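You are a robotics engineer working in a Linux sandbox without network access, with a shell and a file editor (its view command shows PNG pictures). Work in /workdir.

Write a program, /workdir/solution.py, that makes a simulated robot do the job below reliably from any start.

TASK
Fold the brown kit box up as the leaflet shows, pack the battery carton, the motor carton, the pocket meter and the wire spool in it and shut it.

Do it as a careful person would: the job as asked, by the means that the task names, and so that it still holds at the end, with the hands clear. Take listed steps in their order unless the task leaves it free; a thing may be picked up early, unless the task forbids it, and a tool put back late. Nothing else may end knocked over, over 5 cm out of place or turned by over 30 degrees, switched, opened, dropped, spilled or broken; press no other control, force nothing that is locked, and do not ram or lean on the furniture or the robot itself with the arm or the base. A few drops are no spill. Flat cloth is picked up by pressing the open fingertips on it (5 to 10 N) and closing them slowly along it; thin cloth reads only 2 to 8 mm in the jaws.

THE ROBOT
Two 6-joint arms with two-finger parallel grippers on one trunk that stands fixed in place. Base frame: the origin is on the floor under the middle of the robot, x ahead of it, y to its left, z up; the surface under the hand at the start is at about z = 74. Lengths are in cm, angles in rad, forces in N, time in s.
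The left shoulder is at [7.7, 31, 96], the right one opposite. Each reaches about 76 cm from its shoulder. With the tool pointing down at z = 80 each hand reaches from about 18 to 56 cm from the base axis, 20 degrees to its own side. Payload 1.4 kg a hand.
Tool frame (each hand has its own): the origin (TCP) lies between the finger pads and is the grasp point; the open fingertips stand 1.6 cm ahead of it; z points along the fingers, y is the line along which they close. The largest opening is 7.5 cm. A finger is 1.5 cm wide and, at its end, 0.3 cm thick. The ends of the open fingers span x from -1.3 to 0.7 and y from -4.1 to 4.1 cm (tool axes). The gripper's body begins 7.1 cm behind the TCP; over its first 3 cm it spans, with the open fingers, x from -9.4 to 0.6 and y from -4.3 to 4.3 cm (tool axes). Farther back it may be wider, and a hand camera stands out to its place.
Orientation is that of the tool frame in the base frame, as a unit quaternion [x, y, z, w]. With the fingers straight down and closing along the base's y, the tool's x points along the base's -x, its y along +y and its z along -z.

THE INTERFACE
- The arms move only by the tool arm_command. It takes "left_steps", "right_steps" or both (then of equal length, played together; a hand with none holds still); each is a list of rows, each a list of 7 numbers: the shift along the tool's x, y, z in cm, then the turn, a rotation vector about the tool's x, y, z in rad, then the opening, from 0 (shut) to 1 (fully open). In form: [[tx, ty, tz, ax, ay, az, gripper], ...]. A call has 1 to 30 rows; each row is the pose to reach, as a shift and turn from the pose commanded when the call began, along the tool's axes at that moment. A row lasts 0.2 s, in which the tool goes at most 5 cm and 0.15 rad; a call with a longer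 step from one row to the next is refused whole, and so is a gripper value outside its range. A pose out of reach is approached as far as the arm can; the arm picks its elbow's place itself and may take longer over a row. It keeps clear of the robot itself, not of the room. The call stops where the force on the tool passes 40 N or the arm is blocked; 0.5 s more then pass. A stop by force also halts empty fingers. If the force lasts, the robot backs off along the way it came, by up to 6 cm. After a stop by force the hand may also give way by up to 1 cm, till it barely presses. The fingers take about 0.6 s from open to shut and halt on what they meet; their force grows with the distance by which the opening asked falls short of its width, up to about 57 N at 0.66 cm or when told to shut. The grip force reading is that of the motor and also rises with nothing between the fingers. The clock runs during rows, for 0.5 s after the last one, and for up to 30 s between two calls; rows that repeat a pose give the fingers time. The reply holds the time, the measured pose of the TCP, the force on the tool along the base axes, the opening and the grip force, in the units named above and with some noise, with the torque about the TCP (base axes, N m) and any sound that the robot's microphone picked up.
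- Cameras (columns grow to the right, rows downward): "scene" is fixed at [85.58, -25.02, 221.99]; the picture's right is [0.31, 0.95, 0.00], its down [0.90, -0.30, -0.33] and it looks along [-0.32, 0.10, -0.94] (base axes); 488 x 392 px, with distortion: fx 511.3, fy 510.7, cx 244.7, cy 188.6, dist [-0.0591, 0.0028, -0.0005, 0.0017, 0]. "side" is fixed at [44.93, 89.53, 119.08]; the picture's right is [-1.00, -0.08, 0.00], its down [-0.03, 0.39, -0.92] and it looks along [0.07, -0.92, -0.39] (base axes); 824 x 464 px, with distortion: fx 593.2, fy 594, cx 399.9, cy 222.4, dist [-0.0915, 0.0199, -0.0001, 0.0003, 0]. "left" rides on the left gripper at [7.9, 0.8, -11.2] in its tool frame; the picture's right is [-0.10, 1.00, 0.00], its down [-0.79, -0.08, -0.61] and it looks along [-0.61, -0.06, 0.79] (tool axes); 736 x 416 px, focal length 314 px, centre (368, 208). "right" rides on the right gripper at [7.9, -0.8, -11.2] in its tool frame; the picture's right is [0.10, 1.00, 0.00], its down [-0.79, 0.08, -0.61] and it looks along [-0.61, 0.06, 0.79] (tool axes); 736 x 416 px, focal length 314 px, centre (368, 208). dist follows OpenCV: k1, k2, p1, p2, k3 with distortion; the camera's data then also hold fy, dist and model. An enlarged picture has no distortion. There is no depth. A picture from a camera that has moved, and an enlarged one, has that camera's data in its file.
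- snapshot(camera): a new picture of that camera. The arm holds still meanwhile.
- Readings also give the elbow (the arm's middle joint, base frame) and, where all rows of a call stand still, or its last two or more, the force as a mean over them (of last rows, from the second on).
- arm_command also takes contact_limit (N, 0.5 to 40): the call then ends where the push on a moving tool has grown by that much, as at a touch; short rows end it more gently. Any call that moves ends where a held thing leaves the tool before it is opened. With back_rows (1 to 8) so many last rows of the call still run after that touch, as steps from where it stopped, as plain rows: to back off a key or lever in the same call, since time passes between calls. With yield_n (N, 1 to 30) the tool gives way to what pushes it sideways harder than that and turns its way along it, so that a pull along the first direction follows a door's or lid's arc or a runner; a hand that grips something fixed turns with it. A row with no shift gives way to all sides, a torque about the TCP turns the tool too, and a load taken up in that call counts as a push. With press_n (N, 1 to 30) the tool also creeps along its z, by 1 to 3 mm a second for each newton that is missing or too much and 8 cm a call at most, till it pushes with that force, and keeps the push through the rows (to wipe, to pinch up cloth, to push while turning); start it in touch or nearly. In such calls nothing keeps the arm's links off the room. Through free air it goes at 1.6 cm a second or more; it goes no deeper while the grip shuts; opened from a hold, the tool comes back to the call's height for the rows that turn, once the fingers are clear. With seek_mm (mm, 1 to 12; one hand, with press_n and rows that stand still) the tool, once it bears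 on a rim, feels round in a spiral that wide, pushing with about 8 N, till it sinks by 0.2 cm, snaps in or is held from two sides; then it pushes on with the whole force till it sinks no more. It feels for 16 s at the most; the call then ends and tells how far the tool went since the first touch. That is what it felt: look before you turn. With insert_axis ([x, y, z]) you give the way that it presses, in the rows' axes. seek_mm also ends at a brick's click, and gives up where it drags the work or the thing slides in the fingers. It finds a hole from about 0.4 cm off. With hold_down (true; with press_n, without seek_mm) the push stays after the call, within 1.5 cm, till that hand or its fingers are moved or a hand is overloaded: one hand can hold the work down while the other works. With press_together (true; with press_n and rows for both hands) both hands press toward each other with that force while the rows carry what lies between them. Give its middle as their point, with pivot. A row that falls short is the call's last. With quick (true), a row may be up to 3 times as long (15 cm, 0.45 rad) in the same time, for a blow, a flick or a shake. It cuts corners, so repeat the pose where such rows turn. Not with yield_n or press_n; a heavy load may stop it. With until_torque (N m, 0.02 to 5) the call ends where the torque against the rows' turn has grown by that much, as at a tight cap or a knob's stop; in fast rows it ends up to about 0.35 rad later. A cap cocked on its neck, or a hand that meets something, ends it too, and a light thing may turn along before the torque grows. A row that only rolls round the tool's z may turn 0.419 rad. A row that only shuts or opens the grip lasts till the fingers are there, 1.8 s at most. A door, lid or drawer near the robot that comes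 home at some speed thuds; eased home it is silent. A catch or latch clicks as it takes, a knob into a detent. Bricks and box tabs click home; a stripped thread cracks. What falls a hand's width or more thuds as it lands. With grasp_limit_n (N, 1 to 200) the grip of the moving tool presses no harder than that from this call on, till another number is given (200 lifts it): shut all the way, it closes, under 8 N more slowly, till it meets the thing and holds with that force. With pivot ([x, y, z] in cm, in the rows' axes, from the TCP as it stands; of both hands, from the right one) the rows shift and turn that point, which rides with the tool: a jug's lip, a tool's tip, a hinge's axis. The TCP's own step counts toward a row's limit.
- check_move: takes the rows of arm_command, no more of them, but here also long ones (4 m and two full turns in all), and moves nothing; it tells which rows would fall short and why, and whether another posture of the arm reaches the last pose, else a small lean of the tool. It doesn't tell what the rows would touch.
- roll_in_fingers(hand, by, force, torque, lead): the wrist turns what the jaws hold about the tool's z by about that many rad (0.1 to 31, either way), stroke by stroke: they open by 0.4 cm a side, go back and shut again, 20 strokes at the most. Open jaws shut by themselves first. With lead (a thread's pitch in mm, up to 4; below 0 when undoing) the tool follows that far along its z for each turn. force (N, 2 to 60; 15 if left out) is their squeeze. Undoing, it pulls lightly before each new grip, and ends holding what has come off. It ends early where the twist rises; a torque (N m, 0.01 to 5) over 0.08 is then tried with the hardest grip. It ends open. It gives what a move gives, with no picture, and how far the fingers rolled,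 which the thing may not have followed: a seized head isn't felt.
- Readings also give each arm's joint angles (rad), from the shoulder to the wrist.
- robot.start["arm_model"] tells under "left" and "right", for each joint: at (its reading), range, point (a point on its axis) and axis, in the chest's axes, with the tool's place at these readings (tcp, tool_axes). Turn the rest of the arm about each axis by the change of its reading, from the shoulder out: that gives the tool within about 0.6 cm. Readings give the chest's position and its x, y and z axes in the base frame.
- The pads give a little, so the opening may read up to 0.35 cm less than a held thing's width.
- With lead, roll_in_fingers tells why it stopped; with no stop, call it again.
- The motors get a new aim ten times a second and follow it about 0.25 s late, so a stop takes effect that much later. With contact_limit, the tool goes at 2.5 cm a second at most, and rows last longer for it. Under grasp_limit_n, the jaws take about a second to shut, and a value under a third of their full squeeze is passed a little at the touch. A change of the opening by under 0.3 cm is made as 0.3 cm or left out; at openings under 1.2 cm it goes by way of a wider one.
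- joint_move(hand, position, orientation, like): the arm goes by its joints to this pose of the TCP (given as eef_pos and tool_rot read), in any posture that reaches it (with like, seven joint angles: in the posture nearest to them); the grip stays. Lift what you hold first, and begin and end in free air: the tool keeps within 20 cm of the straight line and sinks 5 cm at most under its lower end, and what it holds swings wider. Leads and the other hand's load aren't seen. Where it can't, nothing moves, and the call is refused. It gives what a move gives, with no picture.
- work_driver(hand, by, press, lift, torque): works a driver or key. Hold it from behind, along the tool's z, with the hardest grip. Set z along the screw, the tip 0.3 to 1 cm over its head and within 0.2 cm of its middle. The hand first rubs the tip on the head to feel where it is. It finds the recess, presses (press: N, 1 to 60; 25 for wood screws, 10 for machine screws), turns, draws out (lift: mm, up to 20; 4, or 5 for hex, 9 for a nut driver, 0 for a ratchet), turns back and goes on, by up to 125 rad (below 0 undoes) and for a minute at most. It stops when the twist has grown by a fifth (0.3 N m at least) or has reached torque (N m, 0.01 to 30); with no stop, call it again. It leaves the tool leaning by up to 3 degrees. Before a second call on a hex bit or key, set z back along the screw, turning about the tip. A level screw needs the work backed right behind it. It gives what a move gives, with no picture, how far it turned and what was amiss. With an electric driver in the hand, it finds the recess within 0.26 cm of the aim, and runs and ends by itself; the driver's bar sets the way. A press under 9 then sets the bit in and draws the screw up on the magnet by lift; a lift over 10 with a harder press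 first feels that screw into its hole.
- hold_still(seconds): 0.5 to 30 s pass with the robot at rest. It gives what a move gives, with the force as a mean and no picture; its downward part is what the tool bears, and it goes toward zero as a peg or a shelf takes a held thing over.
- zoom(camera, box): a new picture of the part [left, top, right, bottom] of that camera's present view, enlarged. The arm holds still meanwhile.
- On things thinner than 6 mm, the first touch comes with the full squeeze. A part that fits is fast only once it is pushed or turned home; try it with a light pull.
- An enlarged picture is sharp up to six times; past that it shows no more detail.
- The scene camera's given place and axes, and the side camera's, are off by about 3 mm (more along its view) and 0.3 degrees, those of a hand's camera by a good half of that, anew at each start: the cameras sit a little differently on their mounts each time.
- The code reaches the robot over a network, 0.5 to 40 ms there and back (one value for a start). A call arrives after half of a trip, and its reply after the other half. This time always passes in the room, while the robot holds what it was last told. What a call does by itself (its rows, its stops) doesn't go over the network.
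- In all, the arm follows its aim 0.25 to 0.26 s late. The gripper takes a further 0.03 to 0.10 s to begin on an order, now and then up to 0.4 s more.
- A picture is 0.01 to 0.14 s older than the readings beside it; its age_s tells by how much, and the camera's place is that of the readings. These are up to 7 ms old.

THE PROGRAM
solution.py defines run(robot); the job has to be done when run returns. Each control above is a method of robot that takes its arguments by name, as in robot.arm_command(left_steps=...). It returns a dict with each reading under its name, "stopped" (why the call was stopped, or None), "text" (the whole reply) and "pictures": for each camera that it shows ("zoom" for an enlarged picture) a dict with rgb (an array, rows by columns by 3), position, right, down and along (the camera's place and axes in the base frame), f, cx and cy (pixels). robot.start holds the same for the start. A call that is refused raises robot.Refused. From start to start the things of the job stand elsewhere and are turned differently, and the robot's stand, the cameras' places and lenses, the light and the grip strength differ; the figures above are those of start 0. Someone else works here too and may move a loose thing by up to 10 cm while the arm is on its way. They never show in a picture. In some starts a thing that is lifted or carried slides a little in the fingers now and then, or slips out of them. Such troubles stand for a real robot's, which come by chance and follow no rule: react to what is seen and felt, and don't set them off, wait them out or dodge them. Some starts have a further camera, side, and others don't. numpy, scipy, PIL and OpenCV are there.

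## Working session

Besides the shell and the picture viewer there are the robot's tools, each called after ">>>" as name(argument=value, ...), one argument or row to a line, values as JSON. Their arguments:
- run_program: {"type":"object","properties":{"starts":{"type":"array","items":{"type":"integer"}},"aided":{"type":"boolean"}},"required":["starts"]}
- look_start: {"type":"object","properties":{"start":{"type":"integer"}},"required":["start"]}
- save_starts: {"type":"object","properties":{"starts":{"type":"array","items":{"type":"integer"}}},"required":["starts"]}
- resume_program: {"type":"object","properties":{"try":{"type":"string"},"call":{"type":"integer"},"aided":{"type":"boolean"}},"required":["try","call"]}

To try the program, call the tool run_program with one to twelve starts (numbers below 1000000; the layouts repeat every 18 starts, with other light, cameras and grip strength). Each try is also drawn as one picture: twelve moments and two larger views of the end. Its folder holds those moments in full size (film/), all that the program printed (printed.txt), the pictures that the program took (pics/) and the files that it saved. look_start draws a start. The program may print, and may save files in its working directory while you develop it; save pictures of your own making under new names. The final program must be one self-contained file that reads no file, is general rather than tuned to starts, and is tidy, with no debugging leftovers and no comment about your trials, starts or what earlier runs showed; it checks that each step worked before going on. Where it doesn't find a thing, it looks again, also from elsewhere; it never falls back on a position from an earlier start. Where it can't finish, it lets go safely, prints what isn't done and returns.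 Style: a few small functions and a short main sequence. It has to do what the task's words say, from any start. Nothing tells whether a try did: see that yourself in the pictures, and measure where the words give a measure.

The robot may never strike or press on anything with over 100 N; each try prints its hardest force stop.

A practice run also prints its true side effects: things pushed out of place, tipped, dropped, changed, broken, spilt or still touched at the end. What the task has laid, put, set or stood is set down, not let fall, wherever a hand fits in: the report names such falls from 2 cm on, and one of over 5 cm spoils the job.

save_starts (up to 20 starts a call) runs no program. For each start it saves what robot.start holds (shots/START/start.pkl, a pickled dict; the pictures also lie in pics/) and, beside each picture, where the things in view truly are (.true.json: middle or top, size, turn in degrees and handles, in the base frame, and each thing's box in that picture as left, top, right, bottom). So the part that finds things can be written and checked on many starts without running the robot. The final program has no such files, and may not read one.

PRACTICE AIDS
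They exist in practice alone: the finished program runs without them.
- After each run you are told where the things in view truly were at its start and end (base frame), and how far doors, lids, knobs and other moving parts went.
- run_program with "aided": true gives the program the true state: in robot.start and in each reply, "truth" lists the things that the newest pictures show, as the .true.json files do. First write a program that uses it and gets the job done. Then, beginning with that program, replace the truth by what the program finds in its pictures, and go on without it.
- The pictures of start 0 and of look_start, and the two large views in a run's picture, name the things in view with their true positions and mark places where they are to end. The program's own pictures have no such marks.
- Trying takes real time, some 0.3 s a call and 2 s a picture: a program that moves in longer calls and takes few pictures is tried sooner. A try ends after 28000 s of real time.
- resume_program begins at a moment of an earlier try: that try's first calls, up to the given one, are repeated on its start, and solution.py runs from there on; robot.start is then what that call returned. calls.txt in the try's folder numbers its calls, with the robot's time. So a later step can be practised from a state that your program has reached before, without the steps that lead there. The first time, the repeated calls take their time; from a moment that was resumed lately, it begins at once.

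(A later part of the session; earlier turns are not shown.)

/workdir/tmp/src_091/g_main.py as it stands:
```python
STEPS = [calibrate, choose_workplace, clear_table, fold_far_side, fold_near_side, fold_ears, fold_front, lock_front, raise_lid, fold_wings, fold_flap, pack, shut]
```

```bash
cd /workdir; wc -l src/*; cat src/a_core.py
```

```text
  408 src/a_core.py
  179 src/b_see.py
  106 src/c_cal.py
  230 src/d_items.py
  315 src/e_fold.py
  238 src/f_lid.py
   38 src/g_main.py
 1514 total
"""Fold the kit box as the leaflet shows, pack the four things in it and shut it.

Lengths are in cm, forces in N, moments in N cm and angles in degrees. Goals are given in a frame
that stands on the table. The box's frame has its origin in the middle of the floor, y toward the
front wall and x toward the side that is far from the robot.
"""
from contextlib import suppress
from dataclasses import dataclass, field, replace

import cv2
import numpy as np
from scipy.optimize import least_squares
from scipy.spatial.transform import Rotation

DEG = np.pi / 180
X, Y, Z = np.eye(3)
TABLE_Z = 74.0
DOWN = np.diag([-1.0, 1.0, -1.0])                   # fingers straight down, closing along y
TIP = (0.1, 0.0, 1.8)                               # between the fingertips, in the tool's frame
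OPEN = 7.5
BLOCKED = 9.2                                       # a command much farther than this from the hand counts as blocked
JOINTS = [0, 1, 3, 4, 5, 6]
STIFFNESS = np.array([80, 80, 80, 10, 10, 10.0])    # of the joints, N m per rad
HULL = np.array([(0, 4, 1.8), (0, -4, 1.8), (-9.4, 4.3, -7), (-9.4, -4.3, -7), (0.6, 4.3, -7),
                 (0.6, -4.3, -7), (10, 0, -11), (-7.5, 0, -17), (-4.4, 0, -20)])
PARK = {'left': (25, 51, 20), 'right': (25, -52, 20)}


class Trouble(Exception):
    """A step did not come out as it should."""


class GivenUp(Exception):
    """A step went wrong time after time."""


# ---------------------------------------------------------------- geometry

def turn(axis, degrees=1 / DEG):
    return cv2.Rodrigues(np.asarray(axis, float) * degrees * DEG)[0]


def rx(degrees):
    return turn(X, degrees)


def ry(degrees):
    return turn(Y, degrees)


def rz(degrees):
    return turn(Z, degrees)


def rotvec(R):
    return Rotation.from_matrix(R).as_rotvec()


def sin(degrees):
    return np.sin(degrees * DEG)


def cos(degrees):
    return np.cos(degrees * DEG)


def bearing(across, along):
    return np.arctan2(across, along) / DEG


def length(v):
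    return np.linalg.norm(v, axis=-1)


class Frame:
    """A place and heading on the table."""

    def __init__(self, x, y, yaw):
        self.x, self.y, self.yaw = x, y, yaw
        self.origin, self.R = np.array([x, y, TABLE_Z]), rz(yaw)

    def world(self, p):
        return self.origin + np.asarray(p, float) @ self.R.T

    def local(self, p):
        return (p - self.origin) @ self.R

    def shifted(self, x, y, yaw=0):
        return Frame(*self.world((x, y, 0))[:2], self.yaw + yaw)

    def near(self, other, distance, degrees):
        return length(self.origin - other.origin) < distance and abs(self.yaw - other.yaw) < degrees


TABLE = Frame(0, 0, 0)


@dataclass
class Goal:
    """The tool's point `point` stands at `p`; there it exerts the force F and the moment M."""
    p: np.ndarray
    R: np.ndarray
    gap: float = 0.0
    F: np.ndarray = field(default=(0, 0, 0))
    M: np.ndarray = field(default=(0, 0, 0))
    point: np.ndarray = field(default=TIP)

    def __post_init__(self):
        self.p, self.F, self.M, self.point = (np.array(v, float) for v in (self.p, self.F, self.M, self.point))

    def but(self, **changes):
        return replace(self, **changes)

    def by(self, *shift, **changes):
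        return replace(self, p=self.p + shift, **changes)

    def slack(self, **changes):
        return replace(self, F=(0, 0, 0), M=(0, 0, 0), **changes)

    def above(self, z):
        return self.slack(p=(*self.p[:2], max(z, self.p[2])))

    def about(self, point):
        """The same goal, told for another point of the tool."""
        d = self.R @ (point - self.point)
        return replace(self, p=self.p + d, M=self.M - np.cross(d, self.F), point=point)

    def moved(self, R, shift):
        return replace(self, p=R @ self.p + shift, R=R @ self.R, F=R @ self.F, M=R @ self.M)


# ---------------------------------------------------------------- arms

class Arm:
    """Kinematics of one arm, with the errors that the calibration finds."""

    def __init__(self, hand, start):
        model, chest = start['arm_model'][hand], np.array(start['chest position'])
        self.zero, self.limits = np.array(model['at'])[JOINTS], np.array(model['range'])[JOINTS]
        self.points, self.axes = np.array(model['point'])[JOINTS] + chest, np.array(model['axis'])[JOINTS]
        self.axes /= length(self.axes)[:, None]
        self.tcp = np.array(model['tcp']) + chest
        self.tool = Rotation.from_matrix(np.array(model['tool_axes']).T).as_matrix()
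        self.errors = np.zeros((4, 6))      # joint offsets, sag, the stand's pose, the camera's mount
        self.q = self.sent = self.zero      # the goal's joint angles, and those last commanded
        self.trim = np.zeros(6)             # added to the command against the joints' friction
        self.goal = Goal(self.tcp, self.tool, OPEN, point=(0, 0, 0))
        self.taken_at = np.inf              # the height at which the jaws last took hold

    def nominal(self, q):
        """The TCP's place and axes as they would be read, and the joints' axes and places."""
        R, t, axes, points = np.eye(3), np.zeros(3), [], []
        for axis, point, angle in zip(self.axes, self.points, q - self.zero):
            axes.append(R @ axis)
            points.append(R @ point + t)
            Q = turn(axis * angle)
            R, t = R @ Q, t + R @ (point - Q @ point)
        return R @ self.tcp + t, R @ self.tool, np.array(axes), np.array(points)

    def weight(self, q):
        """Rough torque of the arm's own weight on each joint."""
        p, R, axes, points = self.nominal(q)
        centres = [*(points[1:4] + points[2:5]) / 2, p + R @ (-4.4, 0, -10)]
        torque = np.zeros(6)
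        for centre, kg, n in zip(centres, (1.47, 0.98, 0.5, 1.0), (2, 3, 4, 6)):
            d = centre - points[:n]
            torque[:n] += 0.0981 * kg * (axes[:n, 1] * d[:, 0] - axes[:n, 0] * d[:, 1])
        return torque

    def actual(self, q):
        """Like `nominal`, but where the hand truly is."""
        offset, sag, stand, _ = self.errors
        p, R, axes, points = self.nominal(q + DEG * (offset + sag * self.weight(q) * (1, .1, .1, 1, 1, 1)))
        Q = turn(stand[:3], 1)
        return self.points[0] + Q @ (p - self.points[0]) + stand[3:] / 2, Q @ R, axes, points

    def solve(self, goal, q, margin=0.02):
        """Joint angles near q for a goal in the base frame, or None."""
        for _ in range(40):
            p, R, axes, points = self.actual(q)
            error = np.r_[goal.p - goal.R @ goal.point - p, 20 * rotvec(goal.R @ R.T)]
            if length(error) < 0.01:
                break
            J = np.vstack([np.cross(axes, p - points).T, 20 * axes.T])
            step = np.linalg.solve(J.T @ J + 0.5 * np.eye(6), J.T @ error)
            q = np.clip(q + step * min(1, 0.4 / abs(step).max()), *(self.limits + (margin, -margin)).T)
        return q if length(error) < 0.3 else None

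    def posture(self, goal, margin=0.02, elbow=0.45):
        """Joint angles for a goal that may be far from the present pose, or None."""
        for roll in (0, 1.5, -1.5):
            q = self.solve(goal, np.array([0, 0.7, 1.4, 0.9, 1.57, roll]), margin)
            if q is not None and q[2] > elbow:
                return q
        return None

    def command(self, q, goal):
        """Joint angles to command so that the soft joints exert the goal's force and moment."""
        p, _, axes, points = self.actual(q)
        push = (np.cross(axes, goal.p - points) @ goal.F + axes @ goal.M) / 100 / STIFFNESS
        return q + self.trim + push * min(1, BLOCKED / (length(self.actual(q + push)[0] - p) + 1e-9))

    def hull(self, q):
        p, R = self.actual(q)[:2]
        return p + HULL @ R.T

    def rows(self, path):
        """Rows of arm_command for a list of (joint angles, gap)."""
        p0, R0 = self.nominal(self.sent)[:2]
        poses = [(*self.nominal(step[:6])[:2], step[6]) for step in path]
        self.sent = path[-1][:6]
        return [np.r_[(p - p0) @ R0, rotvec(R0.T @ R), np.clip(gap / OPEN, 0, 1)].tolist() for p, R, gap in poses]

    def rows_needed(self, q0, q1, cm=4.6, rad=0.14):
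        (p0, R0), (p1, R1) = self.nominal(q0[:6])[:2], self.nominal(q1[:6])[:2]
        return int(np.ceil(max(1, length(p1 - p0) / cm, length(rotvec(R0.T @ R1)) / rad)))


class Bot:
    """Moves the hands to goals in `frame` and takes pictures."""

    def __init__(self, robot):
        self.robot, self.reading, self.heard = robot, robot.start, ''
        self.arms = {hand: Arm(hand, robot.start) for hand in ('left', 'right')}
        self.frame = self.box = self.workplace = self.outpost = TABLE
        self.scene_error = np.eye(3), np.zeros(3)
        self.items, self.walls_up = {}, False

    def joints(self, hand):
        return np.array(self.reading[hand + '_joint angles'])[JOINTS]

    def gap(self, hand):
        return self.reading[hand + '_finger_gap']

    def goal(self, hand):
        """The hand's last goal, in the present frame."""
        return self.arms[hand].goal.moved(self.frame.R.T, self.frame.local(0))

    def where(self, hand, point=None):
        """Where a point of the tool (by default the last goal's) truly is, in the present frame."""
        p, R = self.arms[hand].actual(self.joints(hand))[:2]
        return self.frame.local(p + R @ (self.arms[hand].goal.point if point is None else point))

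    def to_world(self, goal):
        return goal.moved(self.frame.R, self.frame.origin)

    def reaches(self, hand, *goals, margin=0.06, elbow=0.55):
        return all(self.arms[hand].posture(self.to_world(goal), margin, elbow) is not None for goal in goals)

    def line(self, hand, goals, speed, spin):
        """(joint angles, goal) for every 0.2 s of a straight way through the goals."""
        arm = self.arms[hand]
        a, q, path = arm.goal, arm.q, []
        for b in map(self.to_world, goals if isinstance(goals, list) else [goals]):
            a = a.about(b.point)
            twist = rotvec(a.R.T @ b.R)
            n = max(1, length(b.p - a.p) * 5 / speed, length(twist) * 5 / spin / DEG, length(b.F - a.F) / 4)
            for t in np.linspace(0, 1, int(np.ceil(n)) + 1)[1:]:
                mix = {k: (1 - t) * getattr(a, k) + t * getattr(b, k) for k in ('p', 'gap', 'F', 'M')}
                goal = b.but(R=a.R @ turn(twist * t), **mix)
                q = arm.solve(goal, q)
                if q is None:
                    raise Trouble(f'the {hand} hand cannot reach {goal.p.round(1)}')
                path.append((q, goal))
            a = b
        return path

    def move(self, hand, goals, other=None, speed=15, spin=35, hold=0, grip=None):
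        """Move a hand straight through its goals, and with it the other hand through `other`."""
        paths = {hand: self.line(hand, goals, speed, spin)}
        if other is not None:
            paths[opposite(hand)] = self.line(opposite(hand), other, speed, spin)
        n = max(map(len, paths.values()))
        self.play({h: [path[min(len(path), -(-k * len(path) // n)) - 1] for k in range(1, n + hold + 1)]
                   for h, path in paths.items()}, grip)
        return self.gap(hand)

    def take(self, hand, goals, what, thickness=(0.1, 0.6), grip=200, hold=3, speed=15):
        """Shut the jaws along the goals, and check that they hold something of the right thickness."""
        self.move(hand, goals, speed=speed, hold=hold, grip=grip)
        self.arms[hand].taken_at = self.goal(hand).about(np.array(TIP)).p[2]
        self.check(hand, what, thickness)

    def check(self, hand, what, thickness=(0.1, 0.6)):
        if not thickness[0] < self.gap(hand) < thickness[1]:
            raise Trouble(f'{what} is not in the jaws')

    def play(self, paths, grip=None, jolts=2):
        steps = {h: [np.r_[self.arms[h].sent, self.arms[h].goal.gap]] for h in paths}
        for stage in zip(*paths.values()):
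            ends = {h: np.r_[self.arms[h].command(q, goal), goal.gap] for h, (q, goal) in zip(paths, stage)}
            n = max(self.arms[h].rows_needed(steps[h][-1], ends[h]) for h in paths)
            for h in paths:
                steps[h] += list(np.linspace(steps[h][-1], ends[h], n + 1)[1:])
        for h in paths:
            self.arms[h].q, self.arms[h].goal = paths[h][-1]
        for row in range(1, len(steps[h]), 30):
            rows = {h + '_steps': self.arms[h].rows(steps[h][row:row + 30]) for h in paths}
            self.reading = self.robot.arm_command(**rows, **({'grasp_limit_n': grip} if grip else {}))
            self.heard += ''.join(line for line in self.reading['text'].split('\n') if 'heard' in line)
            if self.reading['stopped'] or 'out of reach' in self.reading['text']:
                return self.halted(paths, jolts)

    def halted(self, paths, jolts):
        """After a stop both commands are where the hands stand. Go on if only card slid off a pad, or a pad jolted."""
        stop, rows = self.reading['stopped'] or 'a pose was out of reach', max(map(len, paths.values()))
        paths = {h: paths.get(h, [(arm.q, arm.goal)] * rows) for h, arm in self.arms.items()}
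        for h, arm in self.arms.items():
            arm.q = arm.sent = self.joints(h)
            arm.goal = Goal(*arm.actual(arm.q)[:2], arm.goal.gap, point=(0, 0, 0))
        jolted = 'force on the tool' in stop and all(length(paths[h][-1][1].p - self.arms[h].goal.p) < 9 for h in paths)
        if not ('left the tool' in stop or jolted and jolts):
            raise Trouble(stop)
        behind = sum(length(np.array([q for q, _ in path]) - self.arms[h].q) for h, path in paths.items())
        self.play({h: path[behind.argmin():] + path[-1:] for h, path in paths.items()}, None, jolts - jolted)

    def swing(self, hand, goal, floor=0):
        """Go to a goal through free air by the joints, with the fingertips not below `floor`."""
        arm, goal = self.arms[hand], self.to_world(goal)
        start, end = arm.goal.about(goal.point), arm.posture(goal)
        if end is None:
            raise Trouble(f'the {hand} hand cannot reach {goal.p.round(1)}')
        arm.trim, path = np.zeros(6), []
        for t in (1 - cos(np.linspace(0, 180, arm.rows_needed(arm.q, end, 2.8, 0.095) + 1)[1:])) / 2:
            q = arm.q + t * (end - arm.q)
            p, R = arm.actual(q)[:2]
            step = Goal(p + R @ goal.point, R, start.gap + t * (goal.gap - start.gap), point=goal.point)
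            lifted = arm.solve(step.above(TABLE_Z + floor), q)
            path.append((q if lifted is None else lifted, step))
        self.play({hand: path + [(end, goal)]})

    def overhead(self, hand, goal, z):
        """The goal raised to the height z, and drawn in toward the shoulder if the arm needs that."""
        inward = (self.frame.local(self.arms[hand].points[0]) - goal.p) * (1, 1, 0)
        for cm in (0, 1, 2, 3, 5, 8):
            raised = goal.above(z).by(*cm * inward / length(inward))
            if self.reaches(hand, raised, margin=0.03):
                return raised
        return goal.above(z)

    def rise(self, hand, z):
        here = self.goal(hand).about(np.array(TIP))
        if here.p[2] < z - 0.3:
            self.move(hand, [here.slack(), self.overhead(hand, here, z)])

    def hop(self, hand, goal, z=8):
        """Go up to the height z, over and down to the goal."""
        self.rise(hand, z)
        self.swing(hand, self.overhead(hand, goal, z), z)
        if goal.p[2] < z:
            self.move(hand, goal)

    def settle(self, hand, within=0.2):
        """Take out what the joints' friction leaves between a free hand and its goal."""
        arm = self.arms[hand]
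        for _ in range(2):
            if length(self.where(hand) - self.goal(hand).p) < within:
                break
            arm.trim = np.clip(arm.trim + 0.8 * (arm.q - self.joints(hand)), -0.04, 0.04)
            self.move(hand, self.goal(hand))

    def parked(self, hand):
        return length(self.arms[hand].goal.about(np.array(TIP)).p - TABLE.world(PARK[hand])) < 1

    def park(self, *hands):
        frame, self.frame = self.frame, TABLE
        for hand in hands or self.arms:
            if not self.parked(hand):
                self.rise(hand, 9)
                self.swing(hand, Goal(PARK[hand], DOWN, self.arms[hand].goal.gap), 9)
        self.frame = frame

    def let_go(self, hand):
        """Set down what the hand holds, open it, draw it back along its fingers and park it."""
        here = self.goal(hand).about(np.array(TIP)).slack()
        if here.gap == 0 and self.gap(hand) > 0.1:
            here.p[2] = min(here.p[2], self.arms[hand].taken_at)
        free = here.but(gap=min(OPEN, self.gap(hand) + 1.5))
        for goals in () if self.parked(hand) else ([here], [free, free], [free.by(*-4 * free.R[:, 2])]):
            with suppress(Trouble):
                self.move(hand, goals, speed=6)
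        for _ in range(3):
            with suppress(Trouble):
                self.park(hand)

    def wait(self, seconds):
        self.reading = self.robot.hold_still(seconds=seconds)

    def hand_picture(self, hand):
        self.wait(1)
        picture = self.robot.snapshot(camera=hand)['pictures'][hand]
        return hand_camera(self.arms[hand], self.joints(hand), picture)

    def scene_picture(self, centre, radius):
        """An enlarged picture from above of the table round `centre`."""
        camera = self.robot.start['pictures']['scene']
        height, width = camera['rgb'].shape[:2]
        half = min(radius * camera['f'] / ((centre - camera['position']) @ camera['along']), height / 2 - 1)
        half = np.array([half * width / height, half])
        middle = np.clip(project(camera, centre), half, (width, height) - half)
        box = np.r_[middle - half, middle + half].astype(int).tolist()
        return moved_camera(self.robot.zoom(camera='scene', box=box)['pictures']['zoom'], *self.scene_error)


def opposite(hand):
    return 'left' if hand == 'right' else 'right'
```

```bash
cd /workdir; cat src/f_lid.py; cat src/g_main.py
```

```text
# ---------------------------------------------------------------- the back wall and the lid

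CLAMP = Goal((0, 8.8, 0.9), DOWN)
HELD = CLAMP.but(F=-10 * Z, M=100 * X)
PACKING_PLACE = Frame(39, 6, 0)


def back(angle):
    """The direction that rises from -y by that angle."""
    return up(180 - angle)


def on_lid(wall, lid, way, off=0):
    """The point `way` along the lid and `off` outside it, for these angles of the back wall and of the lid on it."""
    return (0, -9.15, 0.14) + 4.8 * back(wall) + way * back(wall + lid) + off * back(wall + lid - 90)


def clamp(bot, higher=0):
    """The left hand takes the tray by its doubled front wall."""
    bot.hop('left', CLAMP.by(0, 0, higher, gap=3.4), 6.5)
    bot.take('left', CLAMP.by(0, 0, higher), 'the front wall', FRONT_WALL)


def carry_tray(bot, place, higher=0):
    """The left hand sets the tray down at another place and keeps hold of it."""
    bot.park('right')
    if bot.goal('left').gap > 0 or bot.gap('left') < FRONT_WALL[0]:
        look(bot, TRAY)
        clamp(bot, higher)
    held = bot.goal('left').slack()
    bot.move('left', held.by(0, 0, 0.4))
    bot.frame = bot.box = place
    bot.move('left', [held.by(0, 0, 0.4), held, HELD.but(p=held.p)], speed=10, spin=29, hold=1)
    bot.check('left', 'the front wall', FRONT_WALL)


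def unclamp(bot):
    held = bot.goal('left').slack()
    bot.move('left', [held, held.but(gap=3), held.but(gap=3).above(7)])


def push_lid(bot, goals):
    """The right hand pushes from behind while the left one bears the tray down and holds against it."""
    bot.move('right', goals, bot.goal('left').but(F=-14 * Z - goals[-1].F[1] * Y, M=140 * X), speed=8)


def raise_lid(bot):
    """Lift the tray to get a finger under the lid's end, then draw the lid and the back wall up past upright."""
    def behind(slope, push=1.5):
        wall = np.interp(slope, (0, 45, 110), (0, 28, 90))
        point = on_lid(wall, slope - wall, 18.6, 0.35 + 3.3 * sin(max(0, 49 - slope)))
        return Goal(point, rz(slope / 6 - 30) @ rx(58) @ DOWN, F=push * (back(slope + 90) + back(slope)))
    carry_tray(bot, bot.workplace)
    under = Goal((0, -33, 0.4), rz(-30) @ rx(58) @ DOWN)
    bot.hop('right', under.by(0, -5, 0.7))
    bot.move('left', CLAMP.by(0, 0, 3.5, R=rx(-4) @ DOWN), speed=5, hold=1)
    bot.move('right', under, speed=6)
    bot.move('left', [CLAMP, HELD], speed=5)
    for slopes in ((15, 25, 35, 45), (55, 65, 75, 85), (95, 105, 114, 122)):
        push_lid(bot, [behind(slope) for slope in slopes])
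    bot.wait(3)
    bot.move('right', [behind(slope, 0) for slope in range(112, 41, -14)] + [behind(42, 0).by(0, -4, 3)], HELD, speed=12)


def find_lid(bot):
    """The angles of the back wall and of the lid on it, from the slope at which the lid's outline fits best."""
    def share(wall, lid):
        edges = (FLAP - np.outer((1, 0, 0), on_lid(0, 0, 0))) @ rx(wall + lid)
        edges[:, 0] += on_lid(wall, lid, 0)
        edges = edges @ bot.box.R.T
        edges[:, 0] += bot.box.origin
        pixels, _, found = find_edges(brown, picture, edges, 6)
        return (found / (1 + (length(pixels - project(picture, edges[:, 0])) / 3) ** 2)).mean()
    picture = bot.scene_picture(bot.box.world((0, -25, 10)), 16)
    brown = brownness(picture)
    return max(((min(slope, 37), max(0, slope - 37)) for slope in range(70)), key=lambda angles: share(*angles))


def present_lid(bot, place):
    """Set the tray at a place that suits the right hand, see that the lid stands up there, and give its angles."""
    for _ in range(3):
        carry_tray(bot, place)
        wall, lid = find_lid(bot)
        if wall + lid > 36:
            return wall, lid
        raise_lid(bot)
    raise Trouble('the lid does not stay up')


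def jaws_along(point, z, x, gap, moment, away):
    """The fingertips `away` short of a point, with these axes of the tool."""
    return Goal(point - away * z, np.array([x, np.cross(z, x), z]).T, gap, M=moment)


def fold_wing(bot, sx):
    """Take a wing of the lid from the lid's end and twist it in, far past square."""
    wall, lid = present_lid(bot, Frame(40, 1, -28) if sx > 0 else Frame(43, 10, -6))
    along, inward, first = back(wall + lid), back(wall + lid + 90), 0 if sx > 0 else 30

    def wing(angle, gap=0, moment=0, away=0):
        out = sx * cos(angle) * X + sin(angle) * inward
        return jaws_along(on_lid(wall, lid, 13.5) + sx * 8.23 * X + 2.5 * out, -cos(15) * along - sin(15) * out,
                          sin(15) * along - cos(15) * out, gap, moment * np.cross(sx * X, inward), away)
    before = wing(first, 7, away=3.8)
    bot.move('right', [before.by(*-4 * inward), before, wing(first, 7)])
    bot.take('right', [wing(first, 1.5), wing(first)], 'a wing')
    for angles in ((30, 45, 60, 75, 90), (105, 120, 135, 152)):
        bot.move('right', [wing(angle, 0, 35) for angle in angles])
    bot.wait(3)
    bot.move('right', [wing(135, 0, 25), wing(115, 0, 10), wing(95)])
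    bot.check('right', 'a wing')
    bot.move('right', wing(92, 2.5), hold=2)
    bot.move('right', wing(92, 2.5, away=5.5))


def fold_wings(bot):
    for sx in (1, -1):
        attempt(bot, fold_wing, sx)


def fold_flap(bot):
    """Twist the lid's flap just past square: it springs back far enough to wedge the lid shut later."""
    wall, lid = present_lid(bot, PACKING_PLACE)

    def flap(angle, gap=0, moment=0, away=0):
        sag = min(angle / 10, 10) * (moment > 0)
        out = back(wall + lid - 2 * sag + angle)
        return jaws_along(on_lid(wall - sag, lid - sag, 17.35) + 1.3 * out, sin(30) * X - cos(30) * out,
                          -cos(30) * X - sin(30) * out, gap, -moment * X, away)
    before = flap(0, 7, away=5)
    bot.move('right', [before.by(*6 * back(wall + lid - 90)), before, flap(0, 7)])
    bot.take('right', [flap(0, 2), flap(0)], 'the flap')
    for angles in ((10, 20, 30), (45, 60, 75), (90, 105, 120)):
        bot.move('right', [flap(angle, 0, 35) for angle in angles])
    bot.wait(3)
    bot.move('right', [flap(100, 0, 20), flap(80, 0, 10), flap(65)])
    bot.check('right', 'the flap')
    bot.move('right', flap(60, 3), hold=2)
    bot.move('right', flap(60, 3, away=4.5))
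    unclamp(bot)


# ---------------------------------------------------------------- packing and shutting

SLOTS = [(3.4, -3.2), (-3.4, -3.2), (3.4, 3.3), (-3.4, 3.3)]


def pack(bot):
    """Put each thing at a free place in the tray, till all are seen to lie there, clear of the walls."""
    todo = list(SIZES)
    for _ in range(9):
        if not look(bot, TRAY).near(PACKING_PLACE, 3, 10):
            carry_tray(bot, PACKING_PLACE, 2.1)
            unclamp(bot)
            continue
        find_items(bot, todo)
        places = [bot.box.shifted(*slot) for slot in SLOTS]
        out = {name: abs(bot.box.local(bot.items[name].corners())[:, :2]).max() for name in SIZES}
        if max(out.values()) < 7.9:
            return
        todo = [name for name in SIZES if out[name] >= 7.9 or all(bot.items[name].distance(p.origin) for p in places)]
        move_one(bot, sorted(todo, key=lambda name: out[name] > 9), places, 20, 6.3)
    raise Trouble('not all the things could be packed')


def over_hinge(lid, press, brace):
    """The right hand's open jaws: one fingertip braces the upright back wall, the other presses on the lid."""
    foot = np.array([0, -9.29, 4])
    span, F = on_lid(90, lid, 6.3, 0.2) - foot, press * back(180 + lid)
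    return Goal(foot - X, rx(bearing(span[2], span[1])) @ DOWN, length(span), F + brace * Y, np.cross(span, F),
                (0.1, -length(span) / 2, 1.8))


def felt_lid(bot):
    """The lid's angle, from where the fingertip that presses on it stands."""
    _, y, z = bot.where('right', (0.1, bot.gap('right') / 2, 1.8)) - on_lid(90, 0, 0)
    return bearing(y, z) + 2


def bring_lid_over(bot):
    """Push the back wall upright and the lid over the tray, which the left hand keeps from sliding away."""
    def behind(wall, push):
        return Goal(on_lid(wall, 0, -0.95, 0.14) - X, rx(np.interp(wall, (40, 90), (65, 76))) @ DOWN, 0,
                    push * back(wall + 90), point=(0.1, 0, 1.8))

    def stop(lean, gap, push):
        return Goal((0, 9.3, 3), rx(-lean) @ DOWN, gap, -push * Y, point=(0.1, gap / 2, 1.8))
    carry_tray(bot, Frame(41, 0, -12), 2.1)
    bot.hop('right', behind(37, 0).by(0, -20, 1))
    bot.move('right', behind(37, 0).by(0, -2, 0))
    push_lid(bot, [behind(wall, wall / 12) for wall in (37, 50, 63, 76, 90)])
    push_lid(bot, [over_hinge(15, 0, 7), over_hinge(24, 2, 5)])
    bot.move('left', [stop(0, 0.9, 5), stop(0, 3.3, 5), stop(60, 3.3, 5)], speed=4)
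    bot.move('right', [over_hinge(lid, 3, 3) for lid in (32, 40, 48, 56, 62)], stop(60, 3.3, 5), speed=4, spin=17, hold=1)
    bot.frame = bot.box = bot.box.shifted(0, bot.where('left')[1] - 9.1)
    bot.move('left', [stop(60, 3.3, 0).by(0, 1, 0), stop(60, 2, 0).by(0, 5, 1.5)], over_hinge(62, 3, 1), speed=5)


def tuck_flap(bot):
    """A fingertip of the left hand bends the flap in and goes down with it till its edge is behind the front wall."""
    def on_flap(lid, flap, push, off=0.14):
        point = on_lid(90, lid, 17.35) + 2.3 * up(90 - lid - flap) + off * up(180 - lid - flap)
        return Goal(point, rx(-40) @ DOWN, 0, -push * up(10), point=(0.1, -0.3, 1.8))

    def lid_at(lid, press, brace):
        return over_hinge(lid + trim, press, brace)
    trim = 62 - felt_lid(bot)
    for _ in range(3):
        bot.move('right', lid_at(71, 4, 1), spin=17, hold=1)
        trim += 71 - felt_lid(bot)
        if abs(felt_lid(bot) - 71) < 1.5:
            break
    bot.move('left', on_flap(71, 68, 0).by(0, 3, 0))
    bot.move('left', on_flap(71, 68, 1), speed=3)
    bot.move('left', [on_flap(71, 80, 4), on_flap(71, 95, 7)], lid_at(71, 9, 2), speed=2, hold=1)
    bot.move('left', on_flap(72, 110, 9), lid_at(72, 12, 3), speed=2, hold=1)
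    bot.move('left', on_flap(79, 106, 9), lid_at(79, 14, 3), speed=2, spin=10, hold=1)
    bot.move('left', [on_flap(79, 106, 0).by(0, 1, 0), on_flap(79, 106, 0).by(0, 4, 1)], lid_at(82, 10, 1), speed=3)
    bot.move('right', lid_at(89, 12, 2), spin=10, hold=1)


def press_lid(bot):
    top = Goal((0, 8.2, 5.1), rx(-10) @ DOWN, 1.6)
    bot.hop('left', top.by(0, 0, 2), 8)
    bot.move('left', [top, top.but(F=-12 * Z)], speed=4, hold=3)
    bot.wait(5)
    bot.move('right', over_hinge(88, 0, 0).by(0, -6, 6), [top, top.by(0, 5, 6)])
    bot.wait(3)


def shut(bot):
    bring_lid_over(bot)
    tuck_flap(bot)
    press_lid(bot)
    box = look(bot, TRAY)
    picture = bot.scene_picture(box.origin, 16)
    if find_edges(brownness(picture), picture, placed(BACK, box, picture), 6)[2].mean() < 0.6:
        raise Trouble('the lid did not stay shut')
# ---------------------------------------------------------------- the job

STEPS = [(calibrate, 'find the blank'),
         (choose_workplace, 'find the things to pack'),
         (clear_table, 'make room'),
         (fold_far_side, 'fold the far side'),
         (fold_near_side, 'fold the near side'),
         (crease_near_side, 'crease the near side'),
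         (fold_ears, 'fold the ears'),
         (fold_front, 'fold and lock the front wall'),
         (raise_lid, 'raise the back wall and the lid'),
         (fold_wings, 'fold the wings'),
         (fold_flap, 'fold the flap'),
         (pack, 'pack the things'),
         (shut, 'shut the lid')]


def attempt(bot, step, *args):
    """Do a step. Where it goes wrong, let go and begin it anew."""
    for _ in range(4):
        try:
            return step(bot, *args)
        except (Trouble, bot.robot.Refused) as trouble:
            print(f'{step.__name__}: {trouble}')
            bot.let_go('right')
            bot.let_go('left')
    raise GivenUp


def run(robot):
    bot = Bot(robot)
    for done, (step, _) in enumerate(STEPS):
        try:
            attempt(bot, step)
        except GivenUp:
            print('Not done:', '; '.join(what for _, what in STEPS[done:]))
            return
    print('The box is folded, packed and shut.')
```

```bash
cd /workdir; cat src/e_fold.py
```

```text
# ---------------------------------------------------------------- making room

def choose_workplace(bot):
    """Where the box is folded, clear of what stands behind it; for the near side farther out, off the table's edge."""
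    find_items(bot, SIZES)
    room = bare_table(bot)
    swept = np.array([(x, y, 0) for y in range(-36, 21, 2) for x in np.arange(10, 14.1 if y < -14 else 18.1)])
    for x in range(42, 34, -1):
        bot.workplace, bot.outpost = Frame(min(x, 39.5), -8, 0), Frame(x, -8, 0)
        points = bot.outpost.world(swept)
        blank = (abs(bot.box.local(points)[:, :2] - (0, -8)) < (15.5, 29.5)).all(1)
        if (room(points)[~blank] > 0.3).all():
            break


def in_the_way(bot, item, shelf):
    """Does the item lie where the folding needs room, across the shelf places, or too far off for an upright grip?"""
    x, y, _ = bot.workplace.local(item.corners()).T
    if any(length(place.origin - item.frame.origin) < 1.5 for place in shelf) and y.min() > 34:
        return False
    return (((abs(x) < 19) & (y < 34)).any() or any(item.distance(place.origin) < 4 for place in shelf)
            or not plan_move(bot, item, [bot.workplace.shifted(0, 8)], 20, 7))


def clear_table(bot):
    """Line up what is in the way to the left of the workplace, the nearest thing first."""
    shelf = [Frame(x, bot.workplace.y + 38, 0) for x in (55, 48, 41, 34)]
    for _ in range(12):
        find_items(bot, SIZES)
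        todo = [item for item in bot.items.values() if in_the_way(bot, item, shelf)]
        if not todo:
            return
        todo.sort(key=lambda item: length(item.frame.origin - bot.arms['left'].points[0]))
        move_one(bot, [item.name for item in todo], shelf, 50, 3)
    raise Trouble('the table could not be cleared')


def look(bot, edges):
    bot.park()
    return find_box(bot, edges)


def slide_box(bot, shift, yaw=0):
    """Shift and turn the box with two fingertips on its floor."""
    start = Goal((-3, -4, 0.3), DOWN, OPEN)
    end = start.moved(rz(yaw), shift)
    pull = 3 * (end.p - start.p) / length(end.p - start.p) - 8 * Z
    bot.hop('right', start.by(0, 0, 1), 6.5)
    bot.move('right', [start.but(F=-8 * Z), start.but(F=pull), end.but(F=pull)], speed=4, spin=10, hold=1)
    bot.move('right', end.but(p=(*bot.where('right')[:2], 0.3), F=-2 * Z))


def keep_at(bot, place):
    """Find the box, and slide it back if it has left that place."""
    for _ in range(4):
        box = look(bot, ENDS)
        if box.near(place, 1.8, 7):
            return
        slide_box(bot, box.local(place.origin), place.yaw - box.yaw)
    raise Trouble('the box could not be slid back to its place')


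def bring_within_reach(bot):
    """Slide the blank toward the workplace till its far side can be folded."""
    for _ in range(8):
        box = look(bot, FLAT)
        beyond = box.world([(x, y, 0) for x in (16, 18) for y in range(-14, 7, 2)])
        shift = box.local(bot.workplace.origin)
        if far_side(bot) and (length(shift) < 1.5 or (bare_table(bot)(beyond) > 0.3).all()):
            return
        slide_box(bot, shift * min(1.15, 10 / length(shift)))
    raise Trouble('the blank could not be slid within reach')


# ---------------------------------------------------------------- the side walls

LEANING = {'left': rx(-33) @ rz(-90) @ DOWN, 'right': rx(33) @ rz(90) @ DOWN}      # closing along x


@dataclass
class Astride:
    """The right hand astride a side wall: one fingertip on the crease, the other under the wall's edge."""
    sx: int             # 1 for the far wall, -1 for the near one
    y: float
    yaw: float
    lean: float         # along the crease, for each degree of rolling

    def __call__(self, roll, span, press, moment=0, gap=None, inset=0, tilt=None):
        tilt = 5 + self.lean * max(0, roll - 10) if tilt is None else tilt
        axis, upright = -self.sx * Y, rz(self.yaw) @ DOWN
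        return Goal((self.sx * (8.85 - inset), self.y, 0.28), turn(axis, roll) @ upright @ ry(-tilt),
                    span if gap is None else gap, press * (np.clip(roll / 200, 0, 0.15) * X - Z), moment * axis,
                    (0.4, -self.sx * upright[0, 1] * span / 2, 1.8))


def far_side(bot):
    """A way to take the far side wall where the blank lies, or None."""
    for jaws in (Astride(1, y, yaw, 0.1) for y in (-4, -6) for yaw in (90, -90)):
        if bot.reaches('right', jaws(-3, 7, 0, inset=1.3), jaws(0, 3, 0).by(0, 0, 6), jaws(45, 4, 0), margin=0.1, elbow=0.8):
            return jaws
    return None


def pinch_side(bot, jaws, roll, grip):
    """Pinch a side wall that lies about flat between its crease and its edge, and roll it up."""
    h, width = 'right', 4.5
    bot.move(h, jaws(-2, 7, 0, inset=1.3).by(0, 0, 0.8))
    bot.move(h, [jaws(-2, 7, 2, -7, inset=1.3), jaws(-2, 7, 16, -56, inset=1.3)], speed=4)
    bot.move(h, [jaws(-2.5, span, 16, -8 * span, inset=span / 2 - 2.2) for span in np.linspace(6.6, 4.6, 6)], hold=1, grip=30)
    bot.move(h, [jaws(-2.5, width, 26, -35), jaws(-2.5, width, 26, -25, 3.5)], hold=3, grip=grip)
    span = bot.move(h, [jaws(9, width, 26, 18, 3.5), jaws(20, width, 24, 28, 3.5)], spin=14)
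    if span > 4 and roll > 20:
        span = bot.move(h, jaws(roll, width, 20, 40, 3.5), spin=23)
    if span > 4:
        bot.wait(3)
    bot.move(h, [jaws(roll, span, 10), jaws(roll, 5.4, 8), jaws(0, 5.4, 8)])
    return span > 4


def raise_side(bot, jaws):
    """Card springs back, so a side wall comes up stroke by stroke, till the jaws shut on it upright."""
    h = 'right'
    bot.hop(h, jaws(8, 7, 0, inset=1.3).by(0, 0, 1.5), 7)
    bot.settle(h, 0.5)
    for roll, grips in ((20, (12, 15, 10)), (35, (17, 14))):
        if not any(pinch_side(bot, jaws, roll, grip) for grip in grips):
            break
    for _ in range(4):
        span = bot.move(h, [jaws(0, 5.4, 22), jaws(0, 4, 22, 0, 0)], hold=6, grip=20)
        if span < 2.9:
            break
        span = bot.move(h, [jaws(25, span, 18, 20, 0), jaws(45, span, 14, 25, 0)], spin=23)
        bot.wait(3)
        bot.move(h, [jaws(45, span, 10), jaws(45, 5.4, 8), jaws(0, 5.4, 8)])
    tilt = 5 + 25 * jaws.lean
    bot.move(h, [jaws(0, span, 10, 0, span + 1), jaws(0, span + 1, 10, tilt=tilt)])
    bot.take(h, [jaws(0, span + 1, 16, tilt=tilt), jaws(0, 0.3, 16, 30, 0, tilt=tilt)], 'a side wall')
    bot.move(h, jaws(35, 0.3, 12, 50, 0, tilt=tilt), spin=23)
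    bot.wait(3)
    bot.move(h, jaws(0, 0.3, 8, 15, 0, tilt=tilt))


def carry_by_side(bot, jaws, place):
    """Set the blank square at a place by the side wall that is in the jaws, and let go of it."""
    held = jaws(-3, 0.3, 0, 0, 0, tilt=5 + 25 * jaws.lean).by(0, 0, 0.3)
    bot.move('right', held)
    bot.frame = bot.box = place
    bot.move('right', held, speed=8, spin=15)
    bot.settle('right')
    bot.move('right', [held.by(0, 0, -0.2), held.but(gap=2.5), held.by(0, 0, 5.5, gap=3)])


def fold_far_side(bot):
    bring_within_reach(bot)
    jaws = far_side(bot)
    raise_side(bot, jaws)
    carry_by_side(bot, jaws, bot.outpost)


def fold_near_side(bot):
    keep_at(bot, bot.outpost)
    jaws = Astride(-1, 6, 90, 0.85)
    raise_side(bot, jaws)
    carry_by_side(bot, jaws, bot.workplace)


def crease_near_side(bot):
    """Push the near side over onto the floor, so that it springs back to upright."""
    def over(angle, share=1.0, gap=1.6):
        angles, c, s = (90, 110, 130, 140, 148, 157), -cos(angle), sin(angle)
        x = min(4.8 * c + 0.14 * s - 1.6, (2.9 * c - 0.14) / s)
        z = 2.9 if angle < 128 else min(2.9, (x * s + 0.14) / c)
        F = np.interp(angle, angles, (1.5, 3.5, 5, 7, 7, 7)) * X - np.interp(angle, angles, (0, 0.5, 2, 10, 17, 23)) * Z
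        return Goal((x - 7.85, -3.5, z + 0.14), LEANING['right'], gap, share * F, point=(0.3, 0, 1.8))
    hold = Goal((3.5, 4, 0.3), rx(-40) @ rz(-90) @ DOWN, 3.75, point=(0.4, 0, 1.8))
    keep_at(bot, bot.workplace)
    bot.hop('right', over(90, 0, 4).by(-1.3, 0, 0), 6.5)
    bot.hop('left', hold.by(0, 0, 1))
    bot.move('left', [hold.but(F=-2 * Z), hold.but(F=-16 * Z)], speed=4)
    for angles in ((90, 100, 110, 120, 130), (140,), (148,), (157,)):
        bot.move('right', [over(angle) for angle in angles], speed=4)
    bot.wait(4)
    bot.move('right', [over(140, 0.5, 2), over(120, 0.3, 3), over(95, 0, 3), over(95, 0, 3).by(0, 0, 3.5)], speed=5)
    bot.move('left', [hold, hold.by(0, 3, 8)])


# ---------------------------------------------------------------- the ears

def fold_ear(bot, sx, sy):
    """One hand holds the side wall while the other sweeps its ear round, well past square."""
    hand, top = ('left', 138) if sy > 0 else ('right', 150)
    holder = opposite(hand)
    hold = Goal((sx * 8.7, -sy * 4.5, 0.3), ry(sx * 3) @ LEANING[holder], 4.5, point=(0.4, 0, 1.8))

    def sweep(angle, off=0.7, force=2):
        ear, back = np.array([-sx * sin(angle), sy * cos(angle), 0]), np.array([sx * cos(angle), sy * sin(angle), 0])
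        return Goal((sx * 8.8, sy * 8.8, 2.4) + 4.2 * ear + off * back, LEANING[hand], 0, -force * back)
    keep_at(bot, bot.workplace)
    bot.hop(holder, hold.by(sx * 0.6, 0, 0.6), 6.5)
    bot.take(holder, [hold.but(gap=0), hold.but(gap=0, F=-10 * Z)], 'a side wall', hold=2, speed=3)
    bot.hop(hand, sweep(-30, 2, 0), 6.5)
    bot.move(hand, [sweep(angle) for angle in np.linspace(-27, top, 19)], speed=6)
    bot.wait(3)
    bot.move(hand, [sweep(angle, 1, 0) for angle in np.linspace(top - 20, 72, 4)] + [sweep(68, 1.2, 0).by(0, 0, 4.5)], speed=8)
    bot.move(holder, hold.but(gap=0), hold=1)
    bot.move(holder, [hold.by(0, 0, 0.3), hold.by(sx * 0.5, 0, 6)])


def fold_ears(bot):
    for sy in (-1, 1):
        for sx in (1, -1):
            attempt(bot, fold_ear, sx, sy)


# ---------------------------------------------------------------- the front wall

FRONT_HINGE = np.array([0, 9.15, 0.14])
FRONT_WALL = (0.6, 1.2)         # its least and greatest thickness when it is doubled


def up(angle):
    """The direction that rises from y by that angle."""
    return np.array([0, cos(angle), sin(angle)])


def on_front(wall, top, inner, way, off=0.14):
    """The point `way` along the inner wall, for these angles of the wall and of the two strips beyond it."""
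    return FRONT_HINGE + 4.82 * up(wall) + 0.69 * up(wall + top) + way * up(wall + inner) + off * up(wall + inner - 90)


def front_jaws(tip, rise, gap, F=0 * X, moment=0):
    """The left hand at the front wall, with its outer fingertip at `tip` and its fingers rising outward."""
    return Goal(tip + X, rx(rise - 90) @ DOWN, gap, F, moment * X, (0.1, gap / 2, 1.8))


def get_under_front(bot):
    """Lift the blank by its near wall and slide the left hand's fingers under its front end."""
    wall = Goal((-8.75, 2, 2.3), ry(-3) @ LEANING['right'], 3, point=(0.2, 0, 1.8))
    under = front_jaws(np.array([0, 17.6, 0.3]), 32, 0)
    bot.hop('left', under.by(0, 5, 0.8))
    bot.hop('right', wall, 7)
    bot.take('right', wall.but(gap=0), 'the near wall', grip=25)
    bot.move('right', wall.by(0, 0, 2.8, gap=0), speed=5, hold=1)
    bot.check('right', 'the near wall')
    bot.move('left', [under.by(0, 3, 0.3), under.but(F=-Z)], speed=5)
    bot.check('right', 'the near wall')
    bot.move('right', wall.by(0, 0, 0.7, gap=0), speed=4)
    bot.move('right', wall.by(0, 0, 0.7), hold=1)


def hold_far_side(bot):
    """One finger of the right hand holds the floor down, the other keeps the far wall upright."""
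    R = ry(-2) @ rx(43) @ rz(90) @ DOWN

    def hold(gap, press):
        return Goal((3.7, 0, 0.3), R, gap, -press * Z, point=(0.4, -np.sign(R[0, 1]) * gap / 2, 1.8))
    bot.hop('right', hold(OPEN, 0).by(0, 0, 1))
    bot.move('right', [hold(OPEN, 2), hold(OPEN, 10)], speed=4)
    bot.move('right', [hold(gap, 10) for gap in (7, 6.5, 6, 5.5, 5.1)] + [hold(5.1, 18)], speed=1.5, hold=2, grip=200)
    return hold(5.1, 18)


def roll_front_over(bot, hold):
    """Raise the front wall with the lower finger, then bend the inner wall over the ears with the upper one."""
    def raising(angle):
        gap, inner = np.interp(angle, (20, 70), (0, 4.4)), np.interp(angle, (0, 15), (0, 10))
        F = np.interp(angle, (0, 10), (1, 4)) * up(angle + inner + 90)
        return front_jaws(on_front(angle, inner / 2, inner, 3, 0.2) - gap * up(122), 32, gap, F, np.cross(gap * up(122), F)[0])

    def bending(inner):
        lead, tip = on_front(90, min(inner - 10, 95), inner, 3.3), np.array([0, 9.33, 4.3])
        tip[2] = min(tip[2], lead[2])
        rise = bearing(*(lead - tip)[:0:-1]) % 360 - 90
        F, z = 9 * up(inner + 180), 4.3 if rise < 89 else 4.8
        back = max(0, (36 - np.cross(lead - FRONT_HINGE, F)[0]) / (z - 0.14))
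        return front_jaws(tip, rise, length(lead - tip), F - back * Y, np.cross(lead - tip, F)[0] + back * (z - tip[2]))

    def lowering(z, gap, press, moment):
        return front_jaws(np.array([0, 9.4, z]), 90, gap, -press * Z - 2 * Y, moment + press * gap / 2)
    stages = [[raising(angle + more) for more in (-20, -10, 0)] for angle in (30, 60, 90)]
    stages += [[bending(inner - 10), bending(inner)] for inner in range(35, 136, 20)]
    stages += [[lowering(2, 3.6, 12, 12)], [lowering(1, 3.9, 18, 12)] + [lowering(0.3, 3.9, 18, 12)] * 3,
               [lowering(0.3, 3, 6, 8), lowering(0.4, 2.3, 2, 4)]]
    for goals in stages:
        bot.move('left', goals, hold.but(F=hold.F - goals[-1].F[1] / 2 * Y), speed=4, spin=23)
    bot.take('left', lowering(0.45, 1, 0, 0).but(gap=0), 'the doubled front wall', FRONT_WALL, hold=4)


def lock_front(bot):
    """Rock the pads up the doubled wall and push down, so that they click its tabs into the floor; then press it home."""
    held = bot.goal('left').but(p=bot.where('left'))
    bot.move('left', held, hold=3, grip=8)
    for _ in range(3):
        bot.move('left', [held.but(R=ry(angle) @ held.R, F=4 * Z) for angle in (-16, 6, -16, 6, -16, 6, 0)])
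        bot.move('left', held.but(F=-24 * Z), hold=3)
        if bot.heard.count('click') >= 2:
            break
    bot.move('left', held)
    astride = Goal((1, bot.where('left', TIP)[1], 1), DOWN, 3.75)
    top = Goal(astride.p + (-1, -0.2, 4.1), rz(35) @ DOWN)
    bot.move('left', [astride, astride.by(0, 0, 5.8), top.by(0, 0, 1.6)], hold=2, grip=200)
    bot.settle('left')
    bot.move('left', top.but(F=-2 * Z), speed=3)
    bot.move('left', top.but(F=-24 * Z), hold=3)
    bot.move('left', [top, top.by(0, 0, 3)], bot.goal('right').slack(gap=OPEN))
    if bot.heard.count('click') < 2:
        raise Trouble('the tabs did not click')
    bot.walls_up = True


def fold_front(bot):
    keep_at(bot, bot.workplace)
    get_under_front(bot)
    roll_front_over(bot, hold_far_side(bot))
    lock_front(bot)
```

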